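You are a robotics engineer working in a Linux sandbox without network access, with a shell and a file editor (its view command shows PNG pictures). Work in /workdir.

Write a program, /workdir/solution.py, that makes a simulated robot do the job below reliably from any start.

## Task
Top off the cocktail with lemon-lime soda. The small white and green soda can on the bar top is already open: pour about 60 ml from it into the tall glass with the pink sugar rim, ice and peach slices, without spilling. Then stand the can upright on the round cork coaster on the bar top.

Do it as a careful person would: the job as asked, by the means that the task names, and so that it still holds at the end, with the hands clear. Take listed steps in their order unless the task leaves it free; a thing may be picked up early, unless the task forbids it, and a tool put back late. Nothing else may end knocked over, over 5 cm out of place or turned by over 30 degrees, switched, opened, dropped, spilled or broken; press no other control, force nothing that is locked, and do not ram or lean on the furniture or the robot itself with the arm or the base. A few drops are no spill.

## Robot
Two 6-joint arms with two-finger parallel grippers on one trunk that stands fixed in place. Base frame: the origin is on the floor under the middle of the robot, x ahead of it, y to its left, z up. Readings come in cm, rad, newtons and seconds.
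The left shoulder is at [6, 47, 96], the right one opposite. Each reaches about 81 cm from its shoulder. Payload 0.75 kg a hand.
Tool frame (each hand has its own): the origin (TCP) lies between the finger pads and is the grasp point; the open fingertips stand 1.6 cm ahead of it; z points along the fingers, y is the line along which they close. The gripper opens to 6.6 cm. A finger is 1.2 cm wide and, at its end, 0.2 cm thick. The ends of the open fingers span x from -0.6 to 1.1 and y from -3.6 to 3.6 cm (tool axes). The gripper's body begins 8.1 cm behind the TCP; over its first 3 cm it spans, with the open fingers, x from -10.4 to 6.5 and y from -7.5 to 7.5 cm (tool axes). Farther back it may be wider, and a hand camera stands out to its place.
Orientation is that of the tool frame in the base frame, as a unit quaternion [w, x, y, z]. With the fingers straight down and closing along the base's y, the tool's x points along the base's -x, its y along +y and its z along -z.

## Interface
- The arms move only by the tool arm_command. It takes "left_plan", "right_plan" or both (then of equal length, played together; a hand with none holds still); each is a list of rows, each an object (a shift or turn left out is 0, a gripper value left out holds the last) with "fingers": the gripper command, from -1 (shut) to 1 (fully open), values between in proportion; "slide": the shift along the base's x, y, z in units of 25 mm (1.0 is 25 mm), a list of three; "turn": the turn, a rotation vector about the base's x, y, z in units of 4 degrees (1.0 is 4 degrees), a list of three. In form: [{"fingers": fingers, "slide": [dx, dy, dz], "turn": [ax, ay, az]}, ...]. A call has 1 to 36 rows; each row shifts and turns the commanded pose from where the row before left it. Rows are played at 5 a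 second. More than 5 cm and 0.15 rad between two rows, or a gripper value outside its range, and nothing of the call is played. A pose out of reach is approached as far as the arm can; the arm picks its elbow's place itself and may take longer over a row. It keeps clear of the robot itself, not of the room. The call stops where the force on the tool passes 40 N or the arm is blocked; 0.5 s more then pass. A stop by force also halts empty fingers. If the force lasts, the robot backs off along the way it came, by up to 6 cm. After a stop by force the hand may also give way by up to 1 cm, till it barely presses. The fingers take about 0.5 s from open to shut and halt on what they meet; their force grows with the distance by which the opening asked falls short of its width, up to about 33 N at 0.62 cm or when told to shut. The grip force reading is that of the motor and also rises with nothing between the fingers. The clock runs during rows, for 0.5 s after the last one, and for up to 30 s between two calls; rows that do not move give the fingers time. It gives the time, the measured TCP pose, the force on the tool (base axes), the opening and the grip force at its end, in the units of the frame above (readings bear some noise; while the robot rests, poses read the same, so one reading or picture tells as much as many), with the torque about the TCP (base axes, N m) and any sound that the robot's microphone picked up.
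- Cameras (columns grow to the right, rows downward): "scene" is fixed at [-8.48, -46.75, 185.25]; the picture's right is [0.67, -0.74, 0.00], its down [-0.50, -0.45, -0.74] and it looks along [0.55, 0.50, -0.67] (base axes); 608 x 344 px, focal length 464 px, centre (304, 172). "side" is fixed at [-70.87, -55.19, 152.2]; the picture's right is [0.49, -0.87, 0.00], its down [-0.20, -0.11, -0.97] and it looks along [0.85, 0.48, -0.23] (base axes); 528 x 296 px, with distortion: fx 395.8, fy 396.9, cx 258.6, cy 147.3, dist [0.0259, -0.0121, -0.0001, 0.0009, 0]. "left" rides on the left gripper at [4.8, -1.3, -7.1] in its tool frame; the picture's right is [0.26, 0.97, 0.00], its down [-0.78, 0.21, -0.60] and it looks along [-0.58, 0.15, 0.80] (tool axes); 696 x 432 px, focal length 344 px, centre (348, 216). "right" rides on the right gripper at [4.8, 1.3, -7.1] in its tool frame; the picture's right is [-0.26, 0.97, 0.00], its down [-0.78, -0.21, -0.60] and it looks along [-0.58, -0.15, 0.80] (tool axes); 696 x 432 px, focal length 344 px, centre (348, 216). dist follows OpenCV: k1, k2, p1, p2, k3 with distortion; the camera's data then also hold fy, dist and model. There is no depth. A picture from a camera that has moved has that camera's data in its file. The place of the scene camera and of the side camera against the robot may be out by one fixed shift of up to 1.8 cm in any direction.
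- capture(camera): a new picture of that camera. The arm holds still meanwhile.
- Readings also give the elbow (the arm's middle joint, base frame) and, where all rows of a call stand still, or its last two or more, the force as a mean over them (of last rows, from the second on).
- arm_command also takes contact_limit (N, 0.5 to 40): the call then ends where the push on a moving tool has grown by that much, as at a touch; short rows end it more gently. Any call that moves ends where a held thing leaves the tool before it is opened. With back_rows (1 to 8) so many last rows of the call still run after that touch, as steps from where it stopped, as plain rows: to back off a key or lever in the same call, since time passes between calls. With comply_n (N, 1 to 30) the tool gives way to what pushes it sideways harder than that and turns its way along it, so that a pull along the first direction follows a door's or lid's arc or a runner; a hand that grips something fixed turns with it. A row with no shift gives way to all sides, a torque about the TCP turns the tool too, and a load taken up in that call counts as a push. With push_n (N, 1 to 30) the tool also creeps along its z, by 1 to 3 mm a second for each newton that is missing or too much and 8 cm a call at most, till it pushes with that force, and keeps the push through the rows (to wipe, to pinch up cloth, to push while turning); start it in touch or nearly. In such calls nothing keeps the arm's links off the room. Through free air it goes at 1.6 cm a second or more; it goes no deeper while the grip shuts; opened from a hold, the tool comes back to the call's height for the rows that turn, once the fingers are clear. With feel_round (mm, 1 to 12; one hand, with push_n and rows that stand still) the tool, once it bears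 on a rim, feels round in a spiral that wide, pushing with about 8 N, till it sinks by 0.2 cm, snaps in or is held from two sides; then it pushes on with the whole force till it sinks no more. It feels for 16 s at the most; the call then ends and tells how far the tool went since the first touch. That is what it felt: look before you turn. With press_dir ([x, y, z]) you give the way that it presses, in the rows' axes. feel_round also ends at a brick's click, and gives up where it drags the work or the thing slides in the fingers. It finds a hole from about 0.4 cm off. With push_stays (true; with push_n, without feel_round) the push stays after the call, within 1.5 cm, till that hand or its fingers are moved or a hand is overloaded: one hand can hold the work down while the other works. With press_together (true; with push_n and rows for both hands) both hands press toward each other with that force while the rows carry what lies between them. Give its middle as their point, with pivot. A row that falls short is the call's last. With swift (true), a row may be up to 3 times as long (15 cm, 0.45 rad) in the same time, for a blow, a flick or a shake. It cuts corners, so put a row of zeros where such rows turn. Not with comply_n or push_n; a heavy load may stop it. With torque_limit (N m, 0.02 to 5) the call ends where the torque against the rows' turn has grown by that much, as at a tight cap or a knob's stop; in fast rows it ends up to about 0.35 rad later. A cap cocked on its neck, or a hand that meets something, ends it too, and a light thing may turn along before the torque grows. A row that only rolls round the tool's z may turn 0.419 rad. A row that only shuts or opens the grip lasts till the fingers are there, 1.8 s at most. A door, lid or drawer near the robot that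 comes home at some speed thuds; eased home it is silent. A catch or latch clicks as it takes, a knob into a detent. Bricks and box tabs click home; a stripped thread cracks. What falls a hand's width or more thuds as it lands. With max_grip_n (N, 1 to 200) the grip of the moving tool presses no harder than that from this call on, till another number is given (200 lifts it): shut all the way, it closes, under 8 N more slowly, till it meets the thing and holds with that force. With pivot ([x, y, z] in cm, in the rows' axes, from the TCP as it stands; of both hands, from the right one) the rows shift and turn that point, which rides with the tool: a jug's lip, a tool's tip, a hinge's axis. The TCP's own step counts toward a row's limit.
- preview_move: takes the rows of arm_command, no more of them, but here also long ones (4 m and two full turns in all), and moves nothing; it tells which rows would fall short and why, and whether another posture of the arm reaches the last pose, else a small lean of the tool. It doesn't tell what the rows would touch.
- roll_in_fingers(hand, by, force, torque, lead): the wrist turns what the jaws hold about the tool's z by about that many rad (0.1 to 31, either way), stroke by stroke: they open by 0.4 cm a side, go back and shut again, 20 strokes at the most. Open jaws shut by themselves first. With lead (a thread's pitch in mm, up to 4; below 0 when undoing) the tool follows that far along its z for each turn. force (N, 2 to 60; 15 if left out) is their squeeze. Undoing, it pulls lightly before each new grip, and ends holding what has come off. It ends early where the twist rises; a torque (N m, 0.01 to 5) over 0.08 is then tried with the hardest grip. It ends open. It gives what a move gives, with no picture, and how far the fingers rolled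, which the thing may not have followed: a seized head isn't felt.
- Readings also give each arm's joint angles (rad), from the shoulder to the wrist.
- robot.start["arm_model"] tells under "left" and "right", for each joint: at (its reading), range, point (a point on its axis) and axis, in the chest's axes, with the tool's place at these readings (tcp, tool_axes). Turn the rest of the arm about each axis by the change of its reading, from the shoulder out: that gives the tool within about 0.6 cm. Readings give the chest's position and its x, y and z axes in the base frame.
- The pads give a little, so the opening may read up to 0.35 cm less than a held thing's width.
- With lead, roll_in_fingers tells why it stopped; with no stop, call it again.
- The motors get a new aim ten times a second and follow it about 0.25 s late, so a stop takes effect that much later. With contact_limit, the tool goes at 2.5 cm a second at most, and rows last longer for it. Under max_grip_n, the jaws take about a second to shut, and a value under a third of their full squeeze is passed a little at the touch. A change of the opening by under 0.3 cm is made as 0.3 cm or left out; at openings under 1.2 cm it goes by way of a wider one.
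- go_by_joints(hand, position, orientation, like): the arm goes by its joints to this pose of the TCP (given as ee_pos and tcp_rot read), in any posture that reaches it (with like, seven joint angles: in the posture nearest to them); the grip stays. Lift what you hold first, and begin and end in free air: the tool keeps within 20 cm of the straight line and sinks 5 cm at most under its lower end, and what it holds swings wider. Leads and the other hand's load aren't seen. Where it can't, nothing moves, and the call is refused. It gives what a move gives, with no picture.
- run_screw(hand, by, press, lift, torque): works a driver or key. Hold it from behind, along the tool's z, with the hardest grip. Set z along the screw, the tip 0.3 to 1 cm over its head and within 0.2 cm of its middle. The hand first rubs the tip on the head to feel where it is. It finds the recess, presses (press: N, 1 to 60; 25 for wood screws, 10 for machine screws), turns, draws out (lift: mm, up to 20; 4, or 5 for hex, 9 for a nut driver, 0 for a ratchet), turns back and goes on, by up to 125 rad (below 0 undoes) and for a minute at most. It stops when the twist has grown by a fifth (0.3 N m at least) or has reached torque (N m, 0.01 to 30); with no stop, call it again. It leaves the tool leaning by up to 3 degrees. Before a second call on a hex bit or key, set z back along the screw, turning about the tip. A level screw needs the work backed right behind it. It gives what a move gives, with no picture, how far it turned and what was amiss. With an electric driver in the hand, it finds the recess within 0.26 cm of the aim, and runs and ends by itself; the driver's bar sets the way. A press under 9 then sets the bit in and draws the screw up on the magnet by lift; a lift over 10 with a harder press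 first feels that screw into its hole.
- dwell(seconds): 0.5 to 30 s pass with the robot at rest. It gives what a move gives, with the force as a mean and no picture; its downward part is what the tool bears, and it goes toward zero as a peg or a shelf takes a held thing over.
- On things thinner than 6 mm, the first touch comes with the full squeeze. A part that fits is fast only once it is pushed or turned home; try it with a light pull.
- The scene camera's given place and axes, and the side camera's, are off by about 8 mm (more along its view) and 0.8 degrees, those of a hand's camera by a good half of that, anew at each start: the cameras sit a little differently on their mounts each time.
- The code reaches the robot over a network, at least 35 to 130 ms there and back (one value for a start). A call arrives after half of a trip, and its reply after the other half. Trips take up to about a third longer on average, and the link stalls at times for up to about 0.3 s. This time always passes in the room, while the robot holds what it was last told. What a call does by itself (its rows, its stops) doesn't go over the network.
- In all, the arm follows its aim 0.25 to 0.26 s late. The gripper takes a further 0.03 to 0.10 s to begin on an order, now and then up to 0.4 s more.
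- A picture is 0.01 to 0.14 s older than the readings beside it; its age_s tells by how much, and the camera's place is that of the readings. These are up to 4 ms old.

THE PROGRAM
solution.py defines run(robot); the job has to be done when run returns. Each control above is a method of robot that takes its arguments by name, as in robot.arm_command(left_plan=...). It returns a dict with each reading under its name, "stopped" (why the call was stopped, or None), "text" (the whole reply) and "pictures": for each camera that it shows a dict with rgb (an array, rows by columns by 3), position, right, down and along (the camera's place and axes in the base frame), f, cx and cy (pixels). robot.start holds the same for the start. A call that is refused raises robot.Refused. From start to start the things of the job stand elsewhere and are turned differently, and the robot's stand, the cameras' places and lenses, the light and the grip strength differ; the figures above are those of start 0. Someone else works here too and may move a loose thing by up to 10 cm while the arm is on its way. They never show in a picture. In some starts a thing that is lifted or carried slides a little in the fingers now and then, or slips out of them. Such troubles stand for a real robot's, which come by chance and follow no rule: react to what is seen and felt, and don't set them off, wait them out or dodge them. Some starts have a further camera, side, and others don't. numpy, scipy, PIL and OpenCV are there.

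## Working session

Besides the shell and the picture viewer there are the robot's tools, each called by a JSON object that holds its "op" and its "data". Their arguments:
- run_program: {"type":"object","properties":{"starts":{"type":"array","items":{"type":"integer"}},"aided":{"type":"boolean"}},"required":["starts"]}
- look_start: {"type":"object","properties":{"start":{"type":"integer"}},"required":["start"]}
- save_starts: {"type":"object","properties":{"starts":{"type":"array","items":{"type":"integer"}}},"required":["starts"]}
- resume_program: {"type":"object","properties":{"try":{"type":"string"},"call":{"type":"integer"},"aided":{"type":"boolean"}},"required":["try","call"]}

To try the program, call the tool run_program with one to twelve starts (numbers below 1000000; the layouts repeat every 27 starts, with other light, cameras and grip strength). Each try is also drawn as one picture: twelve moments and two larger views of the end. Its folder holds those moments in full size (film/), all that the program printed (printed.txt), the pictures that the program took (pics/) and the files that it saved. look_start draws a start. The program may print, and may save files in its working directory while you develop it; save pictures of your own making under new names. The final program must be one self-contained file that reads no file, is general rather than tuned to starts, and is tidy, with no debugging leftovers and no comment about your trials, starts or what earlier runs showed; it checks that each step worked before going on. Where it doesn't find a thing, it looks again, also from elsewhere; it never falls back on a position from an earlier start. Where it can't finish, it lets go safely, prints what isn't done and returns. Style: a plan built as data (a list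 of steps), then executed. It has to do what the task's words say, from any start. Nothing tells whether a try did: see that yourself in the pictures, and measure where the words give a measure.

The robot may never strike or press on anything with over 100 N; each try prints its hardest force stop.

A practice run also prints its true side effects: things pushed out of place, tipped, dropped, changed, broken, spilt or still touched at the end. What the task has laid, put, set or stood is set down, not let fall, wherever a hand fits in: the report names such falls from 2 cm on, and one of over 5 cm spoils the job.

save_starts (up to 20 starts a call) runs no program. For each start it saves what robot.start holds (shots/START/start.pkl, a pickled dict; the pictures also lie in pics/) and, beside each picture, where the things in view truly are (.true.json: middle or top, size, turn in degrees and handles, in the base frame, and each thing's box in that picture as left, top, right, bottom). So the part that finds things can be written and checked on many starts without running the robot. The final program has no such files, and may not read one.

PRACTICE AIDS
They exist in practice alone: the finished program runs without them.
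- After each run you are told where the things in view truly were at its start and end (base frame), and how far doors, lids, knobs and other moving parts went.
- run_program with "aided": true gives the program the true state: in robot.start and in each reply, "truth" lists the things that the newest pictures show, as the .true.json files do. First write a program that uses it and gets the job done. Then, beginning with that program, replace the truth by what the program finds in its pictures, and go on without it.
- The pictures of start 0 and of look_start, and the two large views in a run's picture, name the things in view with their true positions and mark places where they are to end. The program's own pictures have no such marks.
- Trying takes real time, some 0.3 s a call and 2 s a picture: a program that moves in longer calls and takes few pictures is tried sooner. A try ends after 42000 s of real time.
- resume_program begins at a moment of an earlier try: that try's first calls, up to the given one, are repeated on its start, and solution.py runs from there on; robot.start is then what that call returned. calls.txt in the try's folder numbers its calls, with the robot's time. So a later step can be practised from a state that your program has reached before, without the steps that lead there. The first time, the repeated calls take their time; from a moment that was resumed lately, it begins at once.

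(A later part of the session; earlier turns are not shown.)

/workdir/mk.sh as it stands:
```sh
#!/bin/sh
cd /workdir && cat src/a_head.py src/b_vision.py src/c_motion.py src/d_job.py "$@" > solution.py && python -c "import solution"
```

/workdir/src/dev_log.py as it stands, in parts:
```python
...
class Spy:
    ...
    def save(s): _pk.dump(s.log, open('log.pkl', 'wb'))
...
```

{"op": "run_program", "data": {"starts": [236,237,238,239,240,241,242,243,244,245,252,273]}}

```text
start 236: the program ran to its end; ended at 254 s after 164 calls; force stops 0; side effects: none; picture: runs/036_start236/film.png
truly, at the start (base frame, cm): lemon-lime soda can middle [33.4, -12.4, 99.4], turned -5.0 degrees; sugar-rimmed glass middle [54.4, -11.2, 105.8], turned 90.0 degrees; coaster middle [39.5, 6.4, 94.8], turned 164.0 degrees; pour spout middle [56.0, -46.8, 124.6], turned 114.0 degrees; peach vodka bottle middle [56.0, -46.8, 108.8], turned 114.0 degrees; paper straw middle [57.2, 49.9, 105.3], turned -165.0 degrees; paper straw middle [57.0, 51.3, 105.3], turned 166.0 degrees; paper straw middle [57.3, 52.1, 105.3], turned 154.0 degrees; paper straw middle [57.8, 48.8, 105.3], turned -132.0 degrees; paper straw middle [57.8, 52.9, 105.3], turned 143.0 degrees; paper straw middle [58.5, 53.5, 105.3], turned 130.0 degrees; paper straw middle [59.8, 53.9, 105.3], turned 96.0 degrees; paper straw middle [61.8, 48.4, 105.3], turned -46.0 degrees; pint glass middle [60.1, 50.9, 102.0], turned 90.0 degrees; pour spout middle [61.0, -57.0, 125.2], turned 114.0 degrees; paper straw middle [62.5, 49.0, 105.3], turned -35.0 degrees
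truly, at the end (base frame, cm): lemon-lime soda can middle [39.1, 6.8, 100.0], turned 112.0 degrees; sugar-rimmed glass middle [54.4, -11.2, 105.8], turned 90.0 degrees; coaster middle [39.5, 6.4, 94.8], turned 164.0 degrees; ring pull middle [39.4, 6.0, 104.8], turned to -0.0 degrees (shut 0.0, open 85.0); ice cube middle [53.7, -9.9, 116.6], turned 97.0 degrees; pour spout middle [56.0, -46.8, 124.6], turned 114.0 degrees; peach vodka bottle middle [56.0, -46.8, 108.8], turned 114.0 degrees; ice cube middle [60.4, 31.7, 99.4], turned -135.0 degrees; paper straw middle [57.2, 49.9, 105.3], turned -165.0 degrees; paper straw middle [57.8, 48.8, 105.3], turned -132.0 degrees; ice cube middle [61.4, 28.7, 99.3], turned 106.0 degrees; paper straw middle [57.0, 51.3, 105.3], turned 166.0 degrees; paper straw middle [57.3, 52.1, 105.3], turned 154.0 degrees; ice cube middle [63.5, 26.0, 101.2], turned 84.0 degrees
truly, parts that move: ring pull turns from 0 (shut) to 85 (open) degrees: -0 at the start, -0 to -0 on the way, -0 at the end
About 59 ml of soda are in the glass.

start 237: the program ran to its end; ended at 277 s after 184 calls; force stops 0; side effects: none; picture: runs/036_start237/film.png
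truly, at the start (base frame, cm): lemon-lime soda can middle [43.4, -29.5, 99.4], turned -94.0 degrees; sugar-rimmed glass middle [54.4, -11.2, 105.8], turned 90.0 degrees; coaster middle [34.3, -13.4, 94.8], turned -24.0 degrees; pour spout middle [56.0, -46.8, 124.6], turned 114.0 degrees; peach vodka bottle middle [56.0, -46.8, 108.8], turned 114.0 degrees; paper straw middle [57.2, 49.9, 105.3], turned -165.0 degrees; paper straw middle [57.0, 51.3, 105.3], turned 166.0 degrees; paper straw middle [57.8, 48.8, 105.3], turned -132.0 degrees; paper straw middle [59.8, 53.9, 105.3], turned 96.0 degrees; paper straw middle [61.8, 48.4, 105.3], turned -46.0 degrees; pour spout middle [61.0, -57.0, 125.2], turned 114.0 degrees; pint glass middle [60.1, 50.9, 102.0], turned 90.0 degrees; peach schnapps bottle middle [61.0, -57.0, 109.1], turned 114.0 degrees; ice cube middle [63.6, 37.3, 99.1], turned 62.0 degrees; ice cube middle [64.0, 32.4, 100.6], turned 156.0 degrees; ice bucket middle [63.5, 31.0, 100.5], turned 90.0 degrees
truly, at the end (base frame, cm): lemon-lime soda can middle [33.7, -13.1, 100.0], turned 102.0 degrees; sugar-rimmed glass middle [54.4, -11.2, 105.8], turned 90.0 degrees; coaster middle [34.3, -13.4, 94.8], turned -24.0 degrees; ring pull middle [33.9, -13.9, 104.8], turned to -0.0 degrees (shut 0.0, open 85.0); pour spout middle [56.0, -46.8, 124.6], turned 114.0 degrees; ice cube middle [53.7, -9.9, 116.5], turned 97.0 degrees; peach vodka bottle middle [56.0, -46.8, 108.8], turned 114.0 degrees; paper straw middle [57.2, 49.9, 105.3], turned -165.0 degrees; paper straw middle [57.8, 48.8, 105.3], turned -132.0 degrees; paper straw middle [57.0, 51.3, 105.3], turned 166.0 degrees
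truly, parts that move: ring pull turns from 0 (shut) to 85 (open) degrees: -0 at the start, -0 to -0 on the way, -0 at the end; scored flap turns from 0 (shut) to 80 (open) degrees: 80 at the start, 80 to 80 on the way, 80 at the end
About 59 ml of soda are in the glass.

start 238: the program ran to its end; ended at 258 s after 172 calls; force stops 0; side effects: none; picture: runs/036_start238/film.png
truly, at the start (base frame, cm): lemon-lime soda can middle [36.2, -39.0, 99.4], turned 172.0 degrees; sugar-rimmed glass middle [54.4, -11.2, 105.8], turned 90.0 degrees; coaster middle [44.7, 1.8, 94.8], turned -30.0 degrees; ring pull middle [37.0, -39.1, 104.2], turned to -0.0 degrees (shut 0.0, open 85.0); pour spout middle [56.0, -46.8, 124.6], turned 114.0 degrees; peach vodka bottle middle [56.0, -46.8, 108.8], turned 114.0 degrees; paper straw middle [57.2, 49.9, 105.3], turned -165.0 degrees; paper straw middle [57.0, 51.3, 105.3], turned 166.0 degrees; paper straw middle [57.3, 52.1, 105.3], turned 154.0 degrees; paper straw middle [57.8, 48.8, 105.3], turned -132.0 degrees; paper straw middle [57.8, 52.9, 105.3], turned 143.0 degrees; pint glass middle [60.1, 50.9, 102.0], turned 90.0 degrees; pour spout middle [61.0, -57.0, 125.2], turned 114.0 degrees; peach schnapps bottle middle [61.0, -57.0, 109.1], turned 114.0 degrees; ice bucket middle [63.5, 31.0, 100.5], turned 90.0 degrees; twist-off cap middle [71.5, -45.5, 117.1], turned 120.0 degrees
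truly, at the end (base frame, cm): lemon-lime soda can middle [44.6, 1.7, 100.0], turned 109.0 degrees; sugar-rimmed glass middle [54.4, -11.2, 105.8], turned 90.0 degrees; coaster middle [44.8, 1.8, 94.8], turned -30.0 degrees; ice cube middle [53.7, -9.9, 116.5], turned 97.0 degrees; pour spout middle [56.0, -46.8, 124.6], turned 114.0 degrees; ring pull middle [44.9, 0.8, 104.8], turned to -0.0 degrees (shut 0.0, open 85.0); peach vodka bottle middle [56.0, -46.8, 108.8], turned 114.0 degrees; paper straw middle [57.8, 48.8, 105.3], turned -132.0 degrees; paper straw middle [57.2, 49.9, 105.3], turned -165.0 degrees; paper straw middle [57.0, 51.3, 105.3], turned 166.0 degrees; paper straw middle [57.3, 52.1, 105.3], turned 154.0 degrees; paper straw middle [57.8, 52.9, 105.3], turned 143.0 degrees
truly, parts that move: ring pull turns from 0 (shut) to 85 (open) degrees: -0 at the start, -0 to -0 on the way, -0 at the end
About 59 ml of soda are in the glass.

start 239: the program ran to its end; ended at 202 s after 135 calls; force stops 0; side effects: none; picture: runs/036_start239/film.png
truly, at the start (base frame, cm): lemon-lime soda can middle [39.5, -25.7, 99.4], turned 128.0 degrees; sugar-rimmed glass middle [54.4, -16.2, 105.8], turned 90.0 degrees; coaster middle [49.4, -0.4, 94.8], turned -131.0 degrees; pour spout middle [56.0, -51.8, 124.6], turned 114.0 degrees; peach vodka bottle middle [56.0, -51.8, 108.8], turned 114.0 degrees; paper straw middle [57.0, 46.3, 105.3], turned 166.0 degrees; paper straw middle [57.2, 44.9, 105.3], turned -165.0 degrees; paper straw middle [57.3, 47.1, 105.3], turned 154.0 degrees; paper straw middle [57.8, 47.9, 105.3], turned 143.0 degrees; paper straw middle [57.8, 43.8, 105.3], turned -132.0 degrees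; paper straw middle [58.5, 48.5, 105.3], turned 130.0 degrees; paper straw middle [59.8, 48.9, 105.3], turned 96.0 degrees; pint glass middle [60.1, 45.9, 102.0], turned 90.0 degrees; paper straw middle [62.5, 44.0, 105.3], turned -35.0 degrees; pour spout middle [61.0, -62.0, 125.2], turned 114.0 degrees; peach schnapps bottle middle [61.0, -62.0, 109.1], turned 114.0 degrees
truly, at the end (base frame, cm): lemon-lime soda can middle [49.1, 0.1, 100.0], turned 98.0 degrees; sugar-rimmed glass middle [54.4, -16.2, 105.8], turned 90.0 degrees; coaster middle [49.4, -0.4, 94.8], turned -131.0 degrees; ice cube middle [53.7, -14.9, 116.6], turned 97.0 degrees; ice cube middle [55.1, -17.6, 113.8], turned 88.0 degrees; ice cube middle [55.4, -14.7, 113.8], turned 85.0 degrees; pour spout middle [56.0, -51.8, 124.6], turned 114.0 degrees; peach vodka bottle middle [56.0, -51.8, 108.8], turned 114.0 degrees; ring pull middle [49.2, -0.8, 104.8], turned to -0.0 degrees (shut 0.0, open 85.0); ice cube middle [57.2, 26.2, 99.5], turned 94.0 degrees; ice cube middle [58.5, 21.6, 100.1], turned 48.0 degrees; paper straw middle [57.2, 44.9, 105.3], turned -165.0 degrees; paper straw middle [57.8, 43.8, 105.3], turned -132.0 degrees; ice cube middle [58.1, 23.0, 97.6], turned 106.0 degrees; paper straw middle [57.0, 46.3, 105.3], turned 166.0 degrees; paper straw middle [57.3, 47.1, 105.3], turned 154.0 degrees
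truly, parts that move: ring pull turns from 0 (shut) to 85 (open) degrees: -0 at the start, -0 to -0 on the way, -0 at the end
About 59 ml of soda are in the glass.

start 240: the program ran to its end; ended at 211 s after 133 calls; force stops 0; side effects: none; picture: runs/036_start240/film.png
truly, at the start (base frame, cm): lemon-lime soda can middle [38.4, -43.4, 99.4], turned 68.0 degrees; sugar-rimmed glass middle [54.4, -21.2, 105.8], turned 90.0 degrees; coaster middle [33.6, -14.7, 94.8], turned -70.0 degrees; ring pull middle [38.1, -44.2, 104.2], turned to -0.0 degrees (shut 0.0, open 85.0); pour spout middle [56.0, -56.8, 124.6], turned 114.0 degrees; paper straw middle [57.0, 41.3, 105.3], turned 166.0 degrees; paper straw middle [57.3, 42.1, 105.3], turned 154.0 degrees; peach vodka bottle middle [56.0, -56.8, 108.8], turned 114.0 degrees; paper straw middle [57.8, 42.9, 105.3], turned 143.0 degrees; paper straw middle [57.2, 39.9, 105.3], turned -165.0 degrees; paper straw middle [58.5, 43.5, 105.3], turned 130.0 degrees; paper straw middle [57.8, 38.8, 105.3], turned -132.0 degrees; paper straw middle [59.8, 43.9, 105.3], turned 96.0 degrees; pint glass middle [60.1, 40.9, 102.0], turned 90.0 degrees; paper straw middle [61.8, 38.4, 105.3], turned -46.0 degrees; ice cube middle [55.1, -22.6, 113.9], turned 88.0 degrees
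truly, at the end (base frame, cm): lemon-lime soda can middle [33.2, -14.2, 100.0], turned 106.0 degrees; sugar-rimmed glass middle [54.4, -21.2, 105.8], turned 90.0 degrees; coaster middle [33.6, -14.7, 94.8], turned -70.0 degrees; ring pull middle [33.4, -15.1, 104.8], turned to -0.0 degrees (shut 0.0, open 85.0); ice cube middle [53.7, -19.9, 116.5], turned 97.0 degrees; paper straw middle [57.8, 38.8, 105.3], turned -132.0 degrees; pour spout middle [56.0, -56.8, 124.6], turned 114.0 degrees; peach vodka bottle middle [56.0, -56.8, 108.8], turned 114.0 degrees; paper straw middle [61.8, 38.4, 105.3], turned -46.0 degrees; pint glass middle [60.1, 40.9, 102.0], turned 90.0 degrees; paper straw middle [62.5, 39.0, 105.3], turned -35.0 degrees
truly, parts that move: ring pull turns from 0 (shut) to 85 (open) degrees: -0 at the start, -0 to -0 on the way, -0 at the end
About 59 ml of soda are in the glass.

start 241: the program ran to its end; ended at 271 s after 182 calls; force stops 0; side effects: none; picture: runs/036_start241/film.png
truly, at the start (base frame, cm): lemon-lime soda can middle [36.4, -22.1, 99.4], turned -52.0 degrees; sugar-rimmed glass middle [54.4, -21.2, 105.8], turned 90.0 degrees; coaster middle [45.3, -8.2, 94.8], turned -103.0 degrees; pour spout middle [56.0, -56.8, 124.6], turned 114.0 degrees; paper straw middle [57.0, 41.3, 105.3], turned 166.0 degrees; paper straw middle [57.3, 42.1, 105.3], turned 154.0 degrees; peach vodka bottle middle [56.0, -56.8, 108.8], turned 114.0 degrees; paper straw middle [57.8, 42.9, 105.3], turned 143.0 degrees; paper straw middle [57.2, 39.9, 105.3], turned -165.0 degrees; paper straw middle [58.5, 43.5, 105.3], turned 130.0 degrees; paper straw middle [57.8, 38.8, 105.3], turned -132.0 degrees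; paper straw middle [59.8, 43.9, 105.3], turned 96.0 degrees; pint glass middle [60.1, 40.9, 102.0], turned 90.0 degrees; paper straw middle [61.8, 38.4, 105.3], turned -46.0 degrees; ice cube middle [55.1, -22.6, 113.9], turned 88.0 degrees; paper straw middle [62.5, 39.0, 105.3], turned -35.0 degrees
truly, at the end (base frame, cm): lemon-lime soda can middle [44.9, -8.0, 100.0], turned 97.0 degrees; sugar-rimmed glass middle [54.4, -21.2, 105.8], turned 90.0 degrees; coaster middle [45.3, -8.2, 94.8], turned -103.0 degrees; ice cube middle [53.7, -19.9, 116.5], turned 97.0 degrees; ice cube middle [55.1, -22.6, 113.8], turned 88.0 degrees; ring pull middle [45.0, -8.8, 104.8], turned to -0.0 degrees (shut 0.0, open 85.0); paper straw middle [57.2, 39.9, 105.3], turned -165.0 degrees; paper straw middle [57.8, 38.8, 105.3], turned -132.0 degrees; paper straw middle [57.0, 41.3, 105.3], turned 166.0 degrees; paper straw middle [57.3, 42.1, 105.3], turned 154.0 degrees; pour spout middle [56.0, -56.8, 124.6], turned 114.0 degrees; peach vodka bottle middle [56.0, -56.8, 108.8], turned 114.0 degrees; paper straw middle [59.8, 43.9, 105.3], turned 96.0 degrees; paper straw middle [61.8, 38.4, 105.3], turned -46.0 degrees; pint glass middle [60.1, 40.9, 102.0], turned 90.0 degrees; ice cube middle [62.5, 24.6, 98.9], turned 149.0 degrees
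truly, parts that move: ring pull turns from 0 (shut) to 85 (open) degrees: -0 at the start, -0 to -0 on the way, -0 at the end
About 62 ml of soda are in the glass.

start 242: the program ran to its end; ended at 238 s after 158 calls; force stops 0; side effects: none; picture: runs/036_start242/film.png
truly, at the start (base frame, cm): lemon-lime soda can middle [48.2, -24.5, 99.4], turned -18.0 degrees; sugar-rimmed glass middle [54.4, -11.2, 105.8], turned 90.0 degrees; coaster middle [35.6, -3.6, 94.8], turned 134.0 degrees; pour spout middle [56.0, -46.8, 124.6], turned 114.0 degrees; peach vodka bottle middle [56.0, -46.8, 108.8], turned 114.0 degrees; paper straw middle [57.2, 49.9, 105.3], turned -165.0 degrees; paper straw middle [57.0, 51.3, 105.3], turned 166.0 degrees; paper straw middle [57.3, 52.1, 105.3], turned 154.0 degrees; paper straw middle [57.8, 48.8, 105.3], turned -132.0 degrees; paper straw middle [57.8, 52.9, 105.3], turned 143.0 degrees; paper straw middle [58.5, 53.5, 105.3], turned 130.0 degrees; ring pull middle [47.4, -24.2, 104.2], turned to -0.0 degrees (shut 0.0, open 85.0); paper straw middle [59.8, 53.9, 105.3], turned 96.0 degrees; pour spout middle [61.0, -57.0, 125.2], turned 114.0 degrees; paper straw middle [61.8, 48.4, 105.3], turned -46.0 degrees; pint glass middle [60.1, 50.9, 102.0], turned 90.0 degrees
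truly, at the end (base frame, cm): lemon-lime soda can middle [34.8, -2.9, 100.0], turned 105.0 degrees; sugar-rimmed glass middle [54.4, -11.2, 105.8], turned 90.0 degrees; coaster middle [35.6, -3.5, 94.8], turned 134.0 degrees; ring pull middle [35.1, -3.8, 104.8], turned to -0.0 degrees (shut 0.0, open 85.0); ice cube middle [53.7, -9.9, 116.6], turned 97.0 degrees; pour spout middle [56.0, -46.8, 124.6], turned 114.0 degrees; peach vodka bottle middle [56.0, -46.8, 108.8], turned 114.0 degrees; paper straw middle [57.2, 49.9, 105.3], turned -165.0 degrees; paper straw middle [57.8, 48.8, 105.3], turned -132.0 degrees; pour spout middle [61.0, -57.0, 125.2], turned 114.0 degrees
truly, parts that move: ring pull turns from 0 (shut) to 85 (open) degrees: -0 at the start, -0 to -0 on the way, -0 at the end; scored flap turns from 0 (shut) to 80 (open) degrees: 80 at the start, 80 to 80 on the way, 80 at the end
About 62 ml of soda are in the glass.

start 243: the program ran to its end; ended at 288 s after 192 calls; force stops 0; side effects: none; picture: runs/036_start243/film.png
truly, at the start (base frame, cm): lemon-lime soda can middle [46.1, -27.2, 99.4], turned -78.0 degrees; sugar-rimmed glass middle [59.4, -16.2, 105.8], turned 90.0 degrees; coaster middle [36.2, -4.1, 94.8], turned 170.0 degrees; pour spout middle [61.0, -51.8, 124.6], turned 114.0 degrees; peach vodka bottle middle [61.0, -51.8, 108.8], turned 114.0 degrees; paper straw middle [64.8, 48.9, 105.3], turned 96.0 degrees; pint glass middle [65.1, 45.9, 102.0], turned 90.0 degrees; paper straw middle [66.8, 43.4, 105.3], turned -46.0 degrees; pour spout middle [66.0, -62.0, 125.2], turned 114.0 degrees; peach schnapps bottle middle [66.0, -62.0, 109.1], turned 114.0 degrees; ice cube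 middle [60.1, -17.6, 113.9], turned 88.0 degrees; ice cube middle [58.7, -14.9, 116.6], turned 97.0 degrees; ice cube middle [68.6, 32.3, 99.1], turned 62.0 degrees; ice cube middle [67.5, 29.6, 98.9], turned 149.0 degrees
truly, at the end (base frame, cm): lemon-lime soda can middle [35.9, -4.1, 100.0], turned 109.0 degrees; sugar-rimmed glass middle [59.4, -16.2, 105.8], turned 90.0 degrees; coaster middle [36.2, -4.1, 94.8], turned 170.0 degrees; ring pull middle [36.2, -4.9, 104.8], turned to -0.0 degrees (shut 0.0, open 85.0); ice cube middle [58.7, -14.9, 116.5], turned 97.0 degrees; pour spout middle [61.0, -51.8, 124.6], turned 114.0 degrees; peach vodka bottle middle [61.0, -51.8, 108.8], turned 114.0 degrees
truly, parts that move: ring pull turns from 0 (shut) to 85 (open) degrees: -0 at the start, -0 to -0 on the way, -0 at the end
About 60 ml of soda are in the glass.

start 244: the program ran to its end; ended at 232 s after 154 calls; force stops 0; side effects: none; picture: runs/036_start244/film.png
truly, at the start (base frame, cm): lemon-lime soda can middle [35.7, -16.2, 99.4], turned 162.0 degrees; sugar-rimmed glass middle [54.4, -16.2, 105.8], turned 90.0 degrees; coaster middle [45.5, 4.7, 94.8], turned -95.0 degrees; pour spout middle [56.0, -51.8, 124.6], turned 114.0 degrees; peach vodka bottle middle [56.0, -51.8, 108.8], turned 114.0 degrees; paper straw middle [57.0, 46.3, 105.3], turned 166.0 degrees; paper straw middle [57.2, 44.9, 105.3], turned -165.0 degrees; paper straw middle [57.3, 47.1, 105.3], turned 154.0 degrees; paper straw middle [57.8, 47.9, 105.3], turned 143.0 degrees; paper straw middle [57.8, 43.8, 105.3], turned -132.0 degrees; paper straw middle [58.5, 48.5, 105.3], turned 130.0 degrees; paper straw middle [59.8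, 48.9, 105.3], turned 96.0 degrees; pint glass middle [60.1, 45.9, 102.0], turned 90.0 degrees; paper straw middle [61.8, 43.4, 105.3], turned -46.0 degrees; paper straw middle [62.5, 44.0, 105.3], turned -35.0 degrees; pour spout middle [61.0, -62.0, 125.2], turned 114.0 degrees
truly, at the end (base frame, cm): lemon-lime soda can middle [44.8, 4.6, 100.0], turned 109.0 degrees; sugar-rimmed glass middle [54.4, -16.2, 105.8], turned 90.0 degrees; coaster middle [45.6, 4.7, 94.8], turned -95.0 degrees; ice cube middle [53.7, -14.9, 116.5], turned 97.0 degrees; ice cube middle [55.1, -17.6, 113.8], turned 89.0 degrees; ring pull middle [45.1, 3.8, 104.8], turned to -0.0 degrees (shut 0.0, open 85.0); pour spout middle [56.0, -51.8, 124.6], turned 114.0 degrees; ice cube middle [57.2, 26.2, 99.5], turned 94.0 degrees; peach vodka bottle middle [56.0, -51.8, 108.8], turned 114.0 degrees; paper straw middle [57.2, 44.9, 105.3], turned -165.0 degrees; ice cube middle [58.5, 21.6, 100.1], turned 48.0 degrees; paper straw middle [57.8, 43.8, 105.3], turned -132.0 degrees; ice cube middle [59.1, 30.1, 99.3], turned 103.0 degrees; paper straw middle [57.0, 46.3, 105.3], turned 166.0 degrees; ice cube middle [58.1, 23.0, 97.6], turned 106.0 degrees; paper straw middle [57.3, 47.1, 105.3], turned 154.0 degrees
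truly, parts that move: ring pull turns from 0 (shut) to 85 (open) degrees: -0 at the start, -0 to -0 on the way, -0 at the end
About 60 ml of soda are in the glass.

start 245: the program ran to its end; ended at 244 s after 166 calls; force stops 0; side effects: none; picture: runs/036_start245/film.png
truly, at the start (base frame, cm): lemon-lime soda can middle [44.6, -34.4, 99.4], turned -164.0 degrees; sugar-rimmed glass middle [54.4, -21.2, 105.8], turned 90.0 degrees; coaster middle [33.6, -1.5, 94.8], turned 73.0 degrees; pour spout middle [56.0, -56.8, 124.6], turned 114.0 degrees; paper straw middle [57.0, 41.3, 105.3], turned 166.0 degrees; paper straw middle [57.3, 42.1, 105.3], turned 154.0 degrees; paper straw middle [57.8, 42.9, 105.3], turned 143.0 degrees; peach vodka bottle middle [56.0, -56.8, 108.8], turned 114.0 degrees; paper straw middle [57.2, 39.9, 105.3], turned -165.0 degrees; paper straw middle [58.5, 43.5, 105.3], turned 130.0 degrees; paper straw middle [57.8, 38.8, 105.3], turned -132.0 degrees; paper straw middle [59.8, 43.9, 105.3], turned 96.0 degrees; pint glass middle [60.1, 40.9, 102.0], turned 90.0 degrees; paper straw middle [61.8, 38.4, 105.3], turned -46.0 degrees; paper straw middle [62.5, 39.0, 105.3], turned -35.0 degrees; ice cube middle [53.7, -19.9, 116.6], turned 97.0 degrees
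truly, at the end (base frame, cm): lemon-lime soda can middle [33.2, -1.2, 100.0], turned 115.0 degrees; sugar-rimmed glass middle [54.4, -21.2, 105.8], turned 90.0 degrees; coaster middle [33.6, -1.5, 94.8], turned 73.0 degrees; ice cube middle [53.7, -19.9, 116.5], turned 97.0 degrees; ring pull middle [33.6, -1.9, 104.8], turned to -0.0 degrees (shut 0.0, open 85.0); scored flap middle [32.9, -0.5, 103.9], turned to 80.0 degrees (shut 0.0, open 80.0); paper straw middle [57.2, 39.9, 105.3], turned -165.0 degrees; paper straw middle [57.8, 38.8, 105.3], turned -132.0 degrees; ice cube middle [57.2, 21.2, 99.5], turned 94.0 degrees; paper straw middle [57.8, 42.9, 105.3], turned 143.0 degrees; ice cube middle [59.1, 25.1, 99.3], turned 103.0 degrees; paper straw middle [58.5, 43.5, 105.3], turned 130.0 degrees; ice cube middle [58.5, 16.6, 100.1], turned 48.0 degrees; ice cube middle [58.1, 18.0, 97.6], turned 106.0 degrees; pour spout middle [56.0, -56.8, 124.6], turned 114.0 degrees; ice cube middle [60.4, 21.7, 99.4], turned -135.0 degrees
truly, parts that move: ring pull turns from 0 (shut) to 85 (open) degrees: -0 at the start, -0 to -0 on the way, -0 at the end; scored flap turns from 0 (shut) to 80 (open) degrees: 80 at the start, 80 to 80 on the way, 80 at the end
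About 62 ml of soda are in the glass.

start 252: the program ran to its end; ended at 293 s after 199 calls; force stops 0; side effects: none; picture: runs/036_start252/film.png
truly, at the start (base frame, cm): lemon-lime soda can middle [42.5, -20.3, 99.4], turned 89.0 degrees; sugar-rimmed glass middle [54.4, -11.2, 105.8], turned 90.0 degrees; coaster middle [40.3, -6.0, 94.8], turned -38.0 degrees; pour spout middle [56.0, -46.8, 124.6], turned 114.0 degrees; peach vodka bottle middle [56.0, -46.8, 108.8], turned 114.0 degrees; paper straw middle [57.2, 49.9, 105.3], turned -165.0 degrees; paper straw middle [57.0, 51.3, 105.3], turned 166.0 degrees; paper straw middle [57.3, 52.1, 105.3], turned 154.0 degrees; paper straw middle [57.8, 48.8, 105.3], turned -132.0 degrees; paper straw middle [57.8, 52.9, 105.3], turned 143.0 degrees; paper straw middle [58.5, 53.5, 105.3], turned 130.0 degrees; paper straw middle [59.8, 53.9, 105.3], turned 96.0 degrees; paper straw middle [61.8, 48.4, 105.3], turned -46.0 degrees; pour spout middle [61.0, -57.0, 125.2], turned 114.0 degrees; pint glass middle [60.1, 50.9, 102.0], turned 90.0 degrees; paper straw middle [62.5, 49.0, 105.3], turned -35.0 degrees
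truly, at the end (base frame, cm): lemon-lime soda can middle [40.1, -6.3, 100.0], turned 94.0 degrees; sugar-rimmed glass middle [54.4, -11.2, 105.8], turned 90.0 degrees; coaster middle [40.3, -6.0, 94.8], turned -38.0 degrees; ring pull middle [40.2, -7.1, 104.8], turned to -0.0 degrees (shut 0.0, open 85.0); ice cube middle [52.4, -10.7, 113.9], turned 84.0 degrees; ice cube middle [53.7, -9.9, 116.5], turned 97.0 degrees; pour spout middle [56.0, -46.8, 124.6], turned 114.0 degrees; ice cube middle [55.4, -9.7, 113.8], turned 85.0 degrees; peach vodka bottle middle [56.0, -46.8, 108.8], turned 114.0 degrees; ice cube middle [58.5, 26.6, 100.1], turned 48.0 degrees; ice cube middle [59.1, 35.1, 99.3], turned 103.0 degrees; ice cube middle [60.4, 31.7, 99.4], turned -135.0 degrees; ice cube middle [61.4, 28.7, 99.3], turned 106.0 degrees; paper straw middle [57.8, 48.8, 105.3], turned -132.0 degrees; paper straw middle [57.2, 49.9, 105.3], turned -165.0 degrees
truly, parts that move: ring pull turns from 0 (shut) to 85 (open) degrees: -0 at the start, -0 to -0 on the way, -0 at the end
Setback: the can slipped out of the fingers.
Setback: the can has slid in the fingers.
About 59 ml of soda are in the glass.

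start 273: the program ran to its end; ended at 235 s after 157 calls; force stops 0; side effects: none; picture: runs/036_start273/film.png
truly, at the start (base frame, cm): lemon-lime soda can middle [33.4, -6.0, 99.4], turned -24.0 degrees; sugar-rimmed glass middle [54.4, 13.8, 105.8], turned 90.0 degrees; coaster middle [41.6, 26.3, 94.8], turned 66.0 degrees; pour spout middle [61.0, -32.0, 125.2], turned 114.0 degrees; peach slice middle [59.8, -47.0, 95.8], turned -90.0 degrees; peach schnapps bottle middle [61.0, -32.0, 109.1], turned 114.0 degrees; ice cube middle [63.5, 51.0, 101.2], turned 84.0 degrees; pour spout middle [56.0, -21.8, 124.6], turned 114.0 degrees; peach bowl middle [62.0, -47.0, 97.3], turned 90.0 degrees; peach vodka bottle middle [56.0, -21.8, 108.8], turned 114.0 degrees; ice bucket middle [63.5, 56.0, 100.5], turned 90.0 degrees; ice cube middle [64.0, 57.4, 100.6], turned 156.0 degrees; peach slice middle [64.2, -47.0, 95.8], turned 90.0 degrees; ice cube middle [53.7, 15.1, 116.6], turned 97.0 degrees; paper straw middle [57.8, 73.8, 105.3], turned -132.0 degrees; ice cube middle [67.2, 50.6, 101.5], turned 123.0 degrees
truly, at the end (base frame, cm): lemon-lime soda can middle [41.5, 26.3, 100.0], turned -82.0 degrees; sugar-rimmed glass middle [54.4, 13.8, 105.8], turned 90.0 degrees; coaster middle [41.6, 26.3, 94.8], turned 66.0 degrees; pour spout middle [56.0, -21.8, 124.6], turned 114.0 degrees; ice cube middle [53.7, 15.1, 116.5], turned 97.0 degrees; peach vodka bottle middle [56.0, -21.8, 108.8], turned 114.0 degrees; pour spout middle [61.0, -32.0, 125.2], turned 114.0 degrees; peach schnapps bottle middle [61.0, -32.0, 109.1], turned 114.0 degrees; peach slice middle [59.8, -47.0, 95.8], turned -90.0 degrees
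truly, parts that move: ring pull turns from 0 (shut) to 85 (open) degrees: -0 at the start, -0 to -0 on the way, -0 at the end
About 59 ml of soda are in the glass.
```

```bash
cd /workdir && timeout 400 python tools/levels.py 035 2>&1 | tail -1; timeout 500 python tools/levels.py 036 2>&1 | tail -13; python - <<'E'
from PIL import Image, ImageDraw
import glob
runs=sorted(glob.glob('runs/036_*'))
im=Image.new('RGB',(4*427,3*267))
for i,r in enumerate(runs):
    a=Image.open(r+'/film.png').convert('RGB').crop((0,600,640,1000)).resize((427,267))
    ImageDraw.Draw(a).text((4,2),r[-3:],fill=(255,255,0)); im.paste(a,((i%4)*427,(i//4)*267))
im.save('view/ends.png')
E
cp solution.py /tmp/final.py; ./mk.sh; cmp solution.py /tmp/final.py && echo "solution.py is the plain build"; grep -n "open(\|pickle\|truth\|import " solution.py; awk 'length>120' solution.py | wc -l
```

```text
035_start234 fit 1.29 level 11.65 ml 59
036_start236 fit 1.25 level 11.65 ml 59
036_start237 fit 1.30 level 11.65 ml 59
036_start238 fit 1.30 level 11.65 ml 59
036_start239 fit 1.27 level 11.6 ml 59
036_start240 fit 1.33 level 11.6 ml 59
036_start241 fit 1.33 level 11.8 ml 62
036_start242 fit 1.23 level 11.8 ml 62
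036_start243 fit 1.30 level 11.7 ml 60
036_start244 fit 1.29 level 11.7 ml 60
036_start245 fit 1.34 level 11.8 ml 62
036_start252 fit 1.23 level 11.6 ml 59
036_start273 fit 1.28 level 11.65 ml 59
solution.py is the plain build
8:from collections import Counter, namedtuple
10:import cv2
11:import numpy as np
12:from scipy.ndimage import gaussian_filter1d, uniform_filter1d
13:from scipy.spatial.transform import Rotation
0
```

View /workdir/view/levels.png

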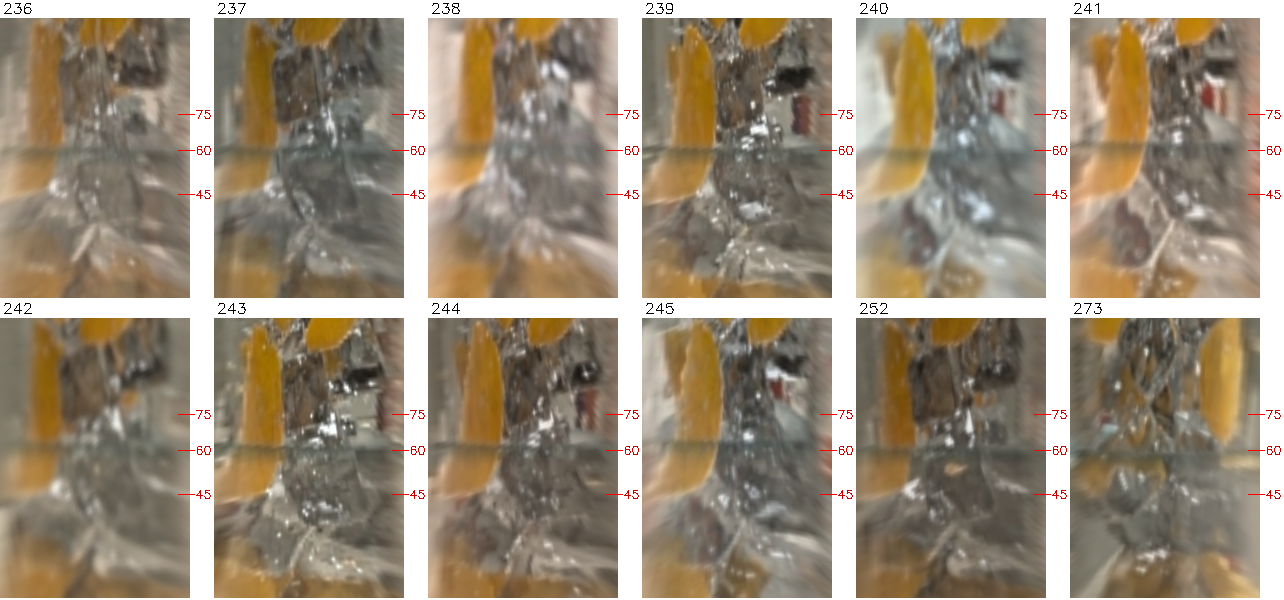

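View /workdir/view/feet.png

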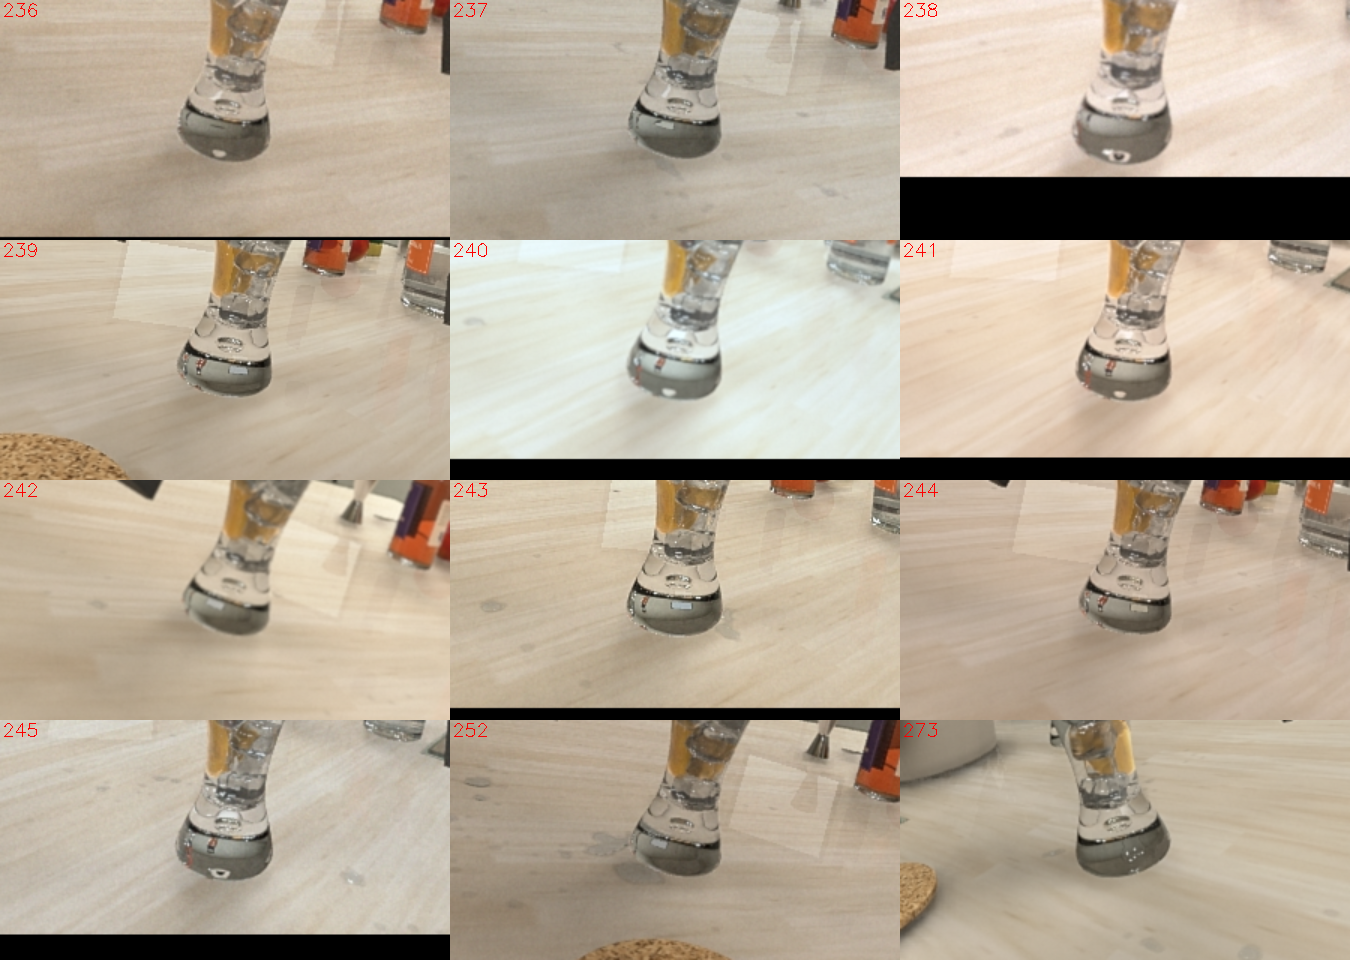

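View /workdir/view/ends.png

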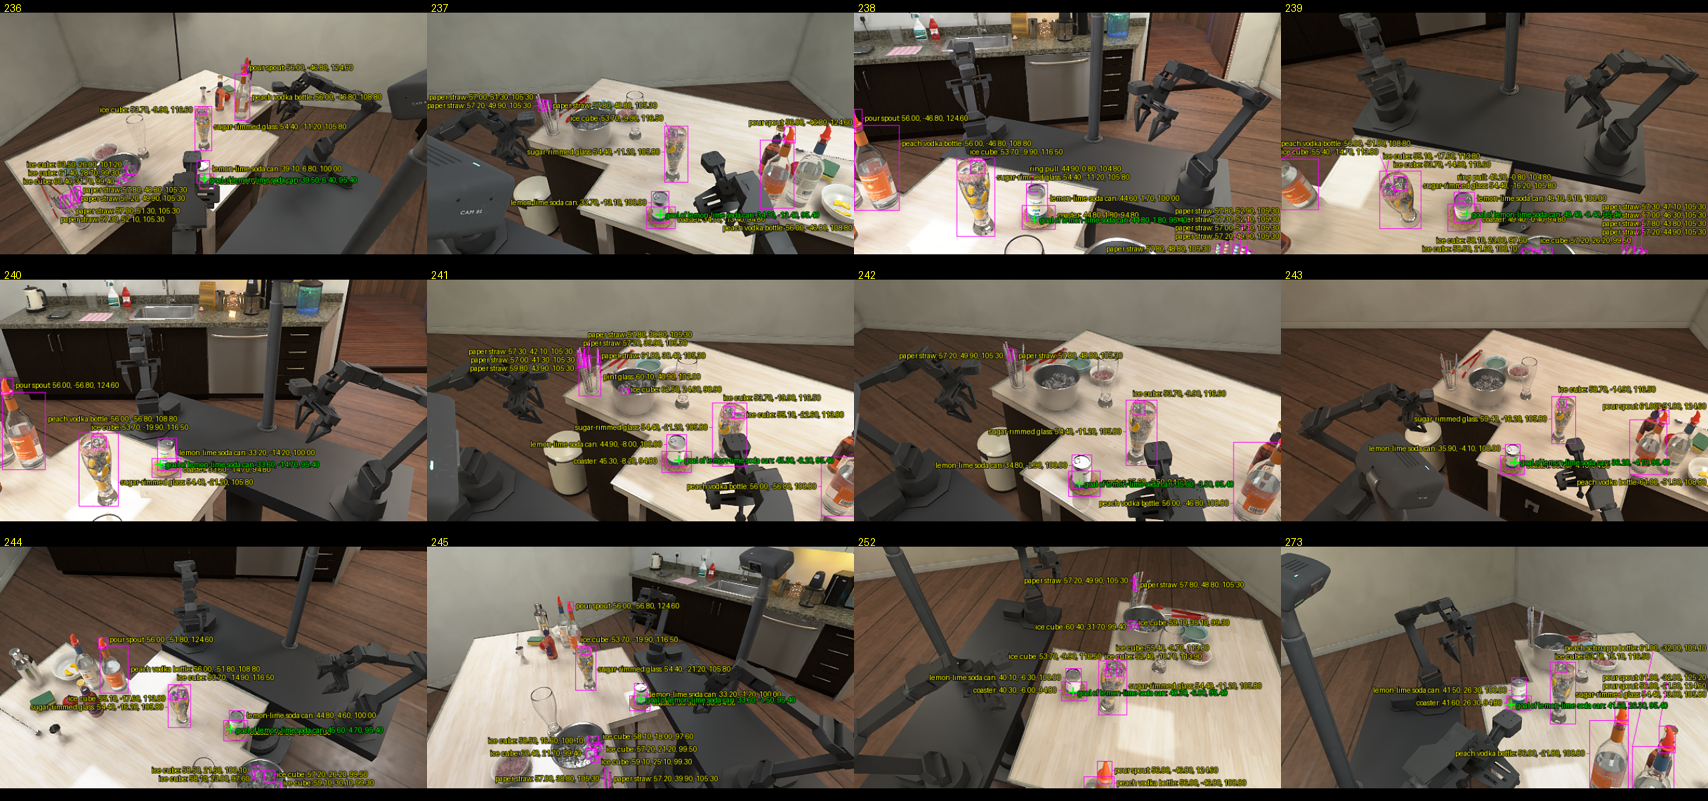

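View /workdir/runs/036_start252/film.png

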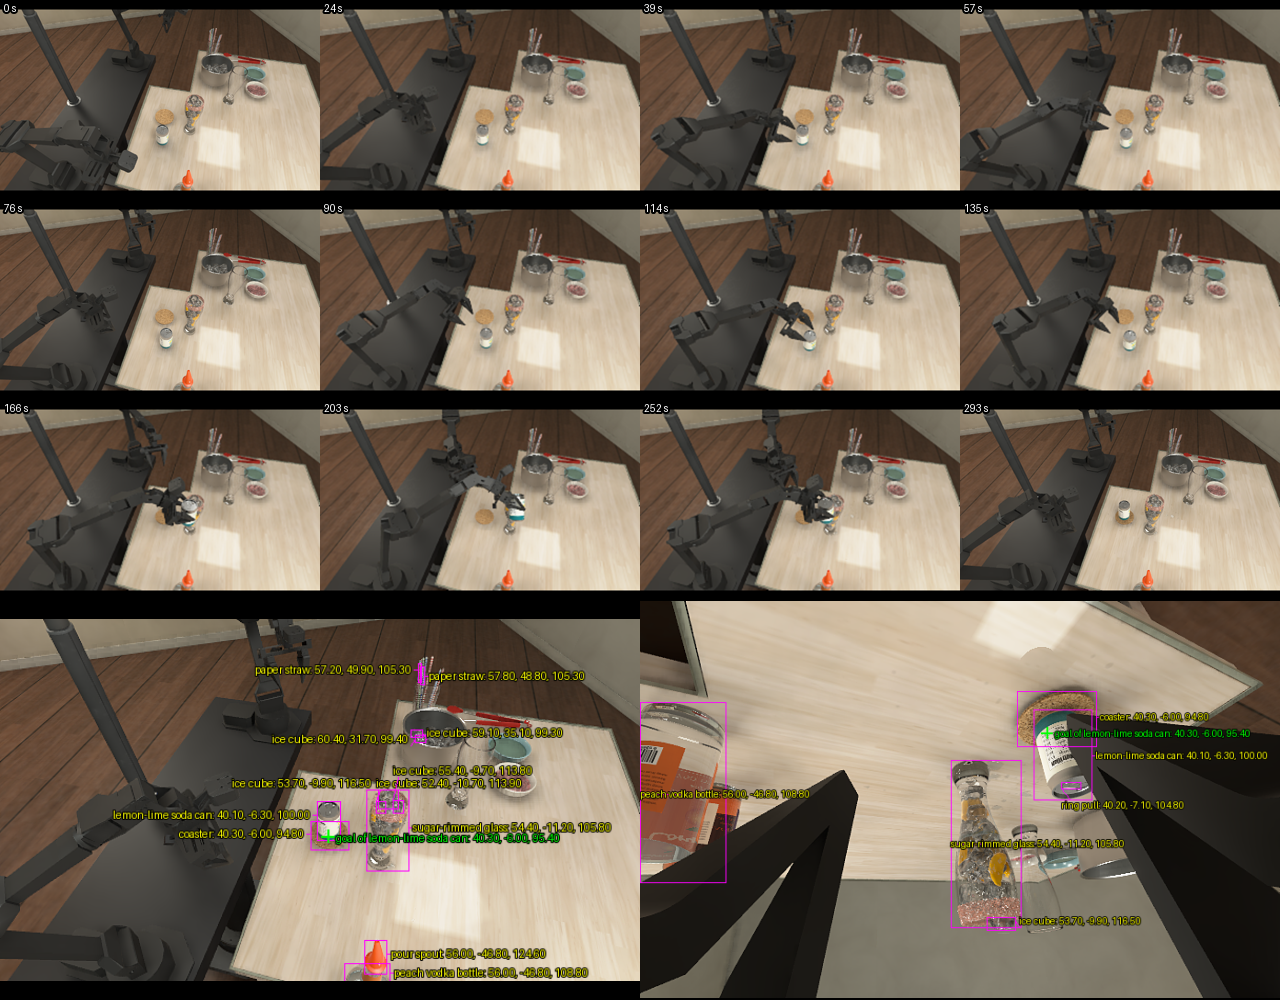

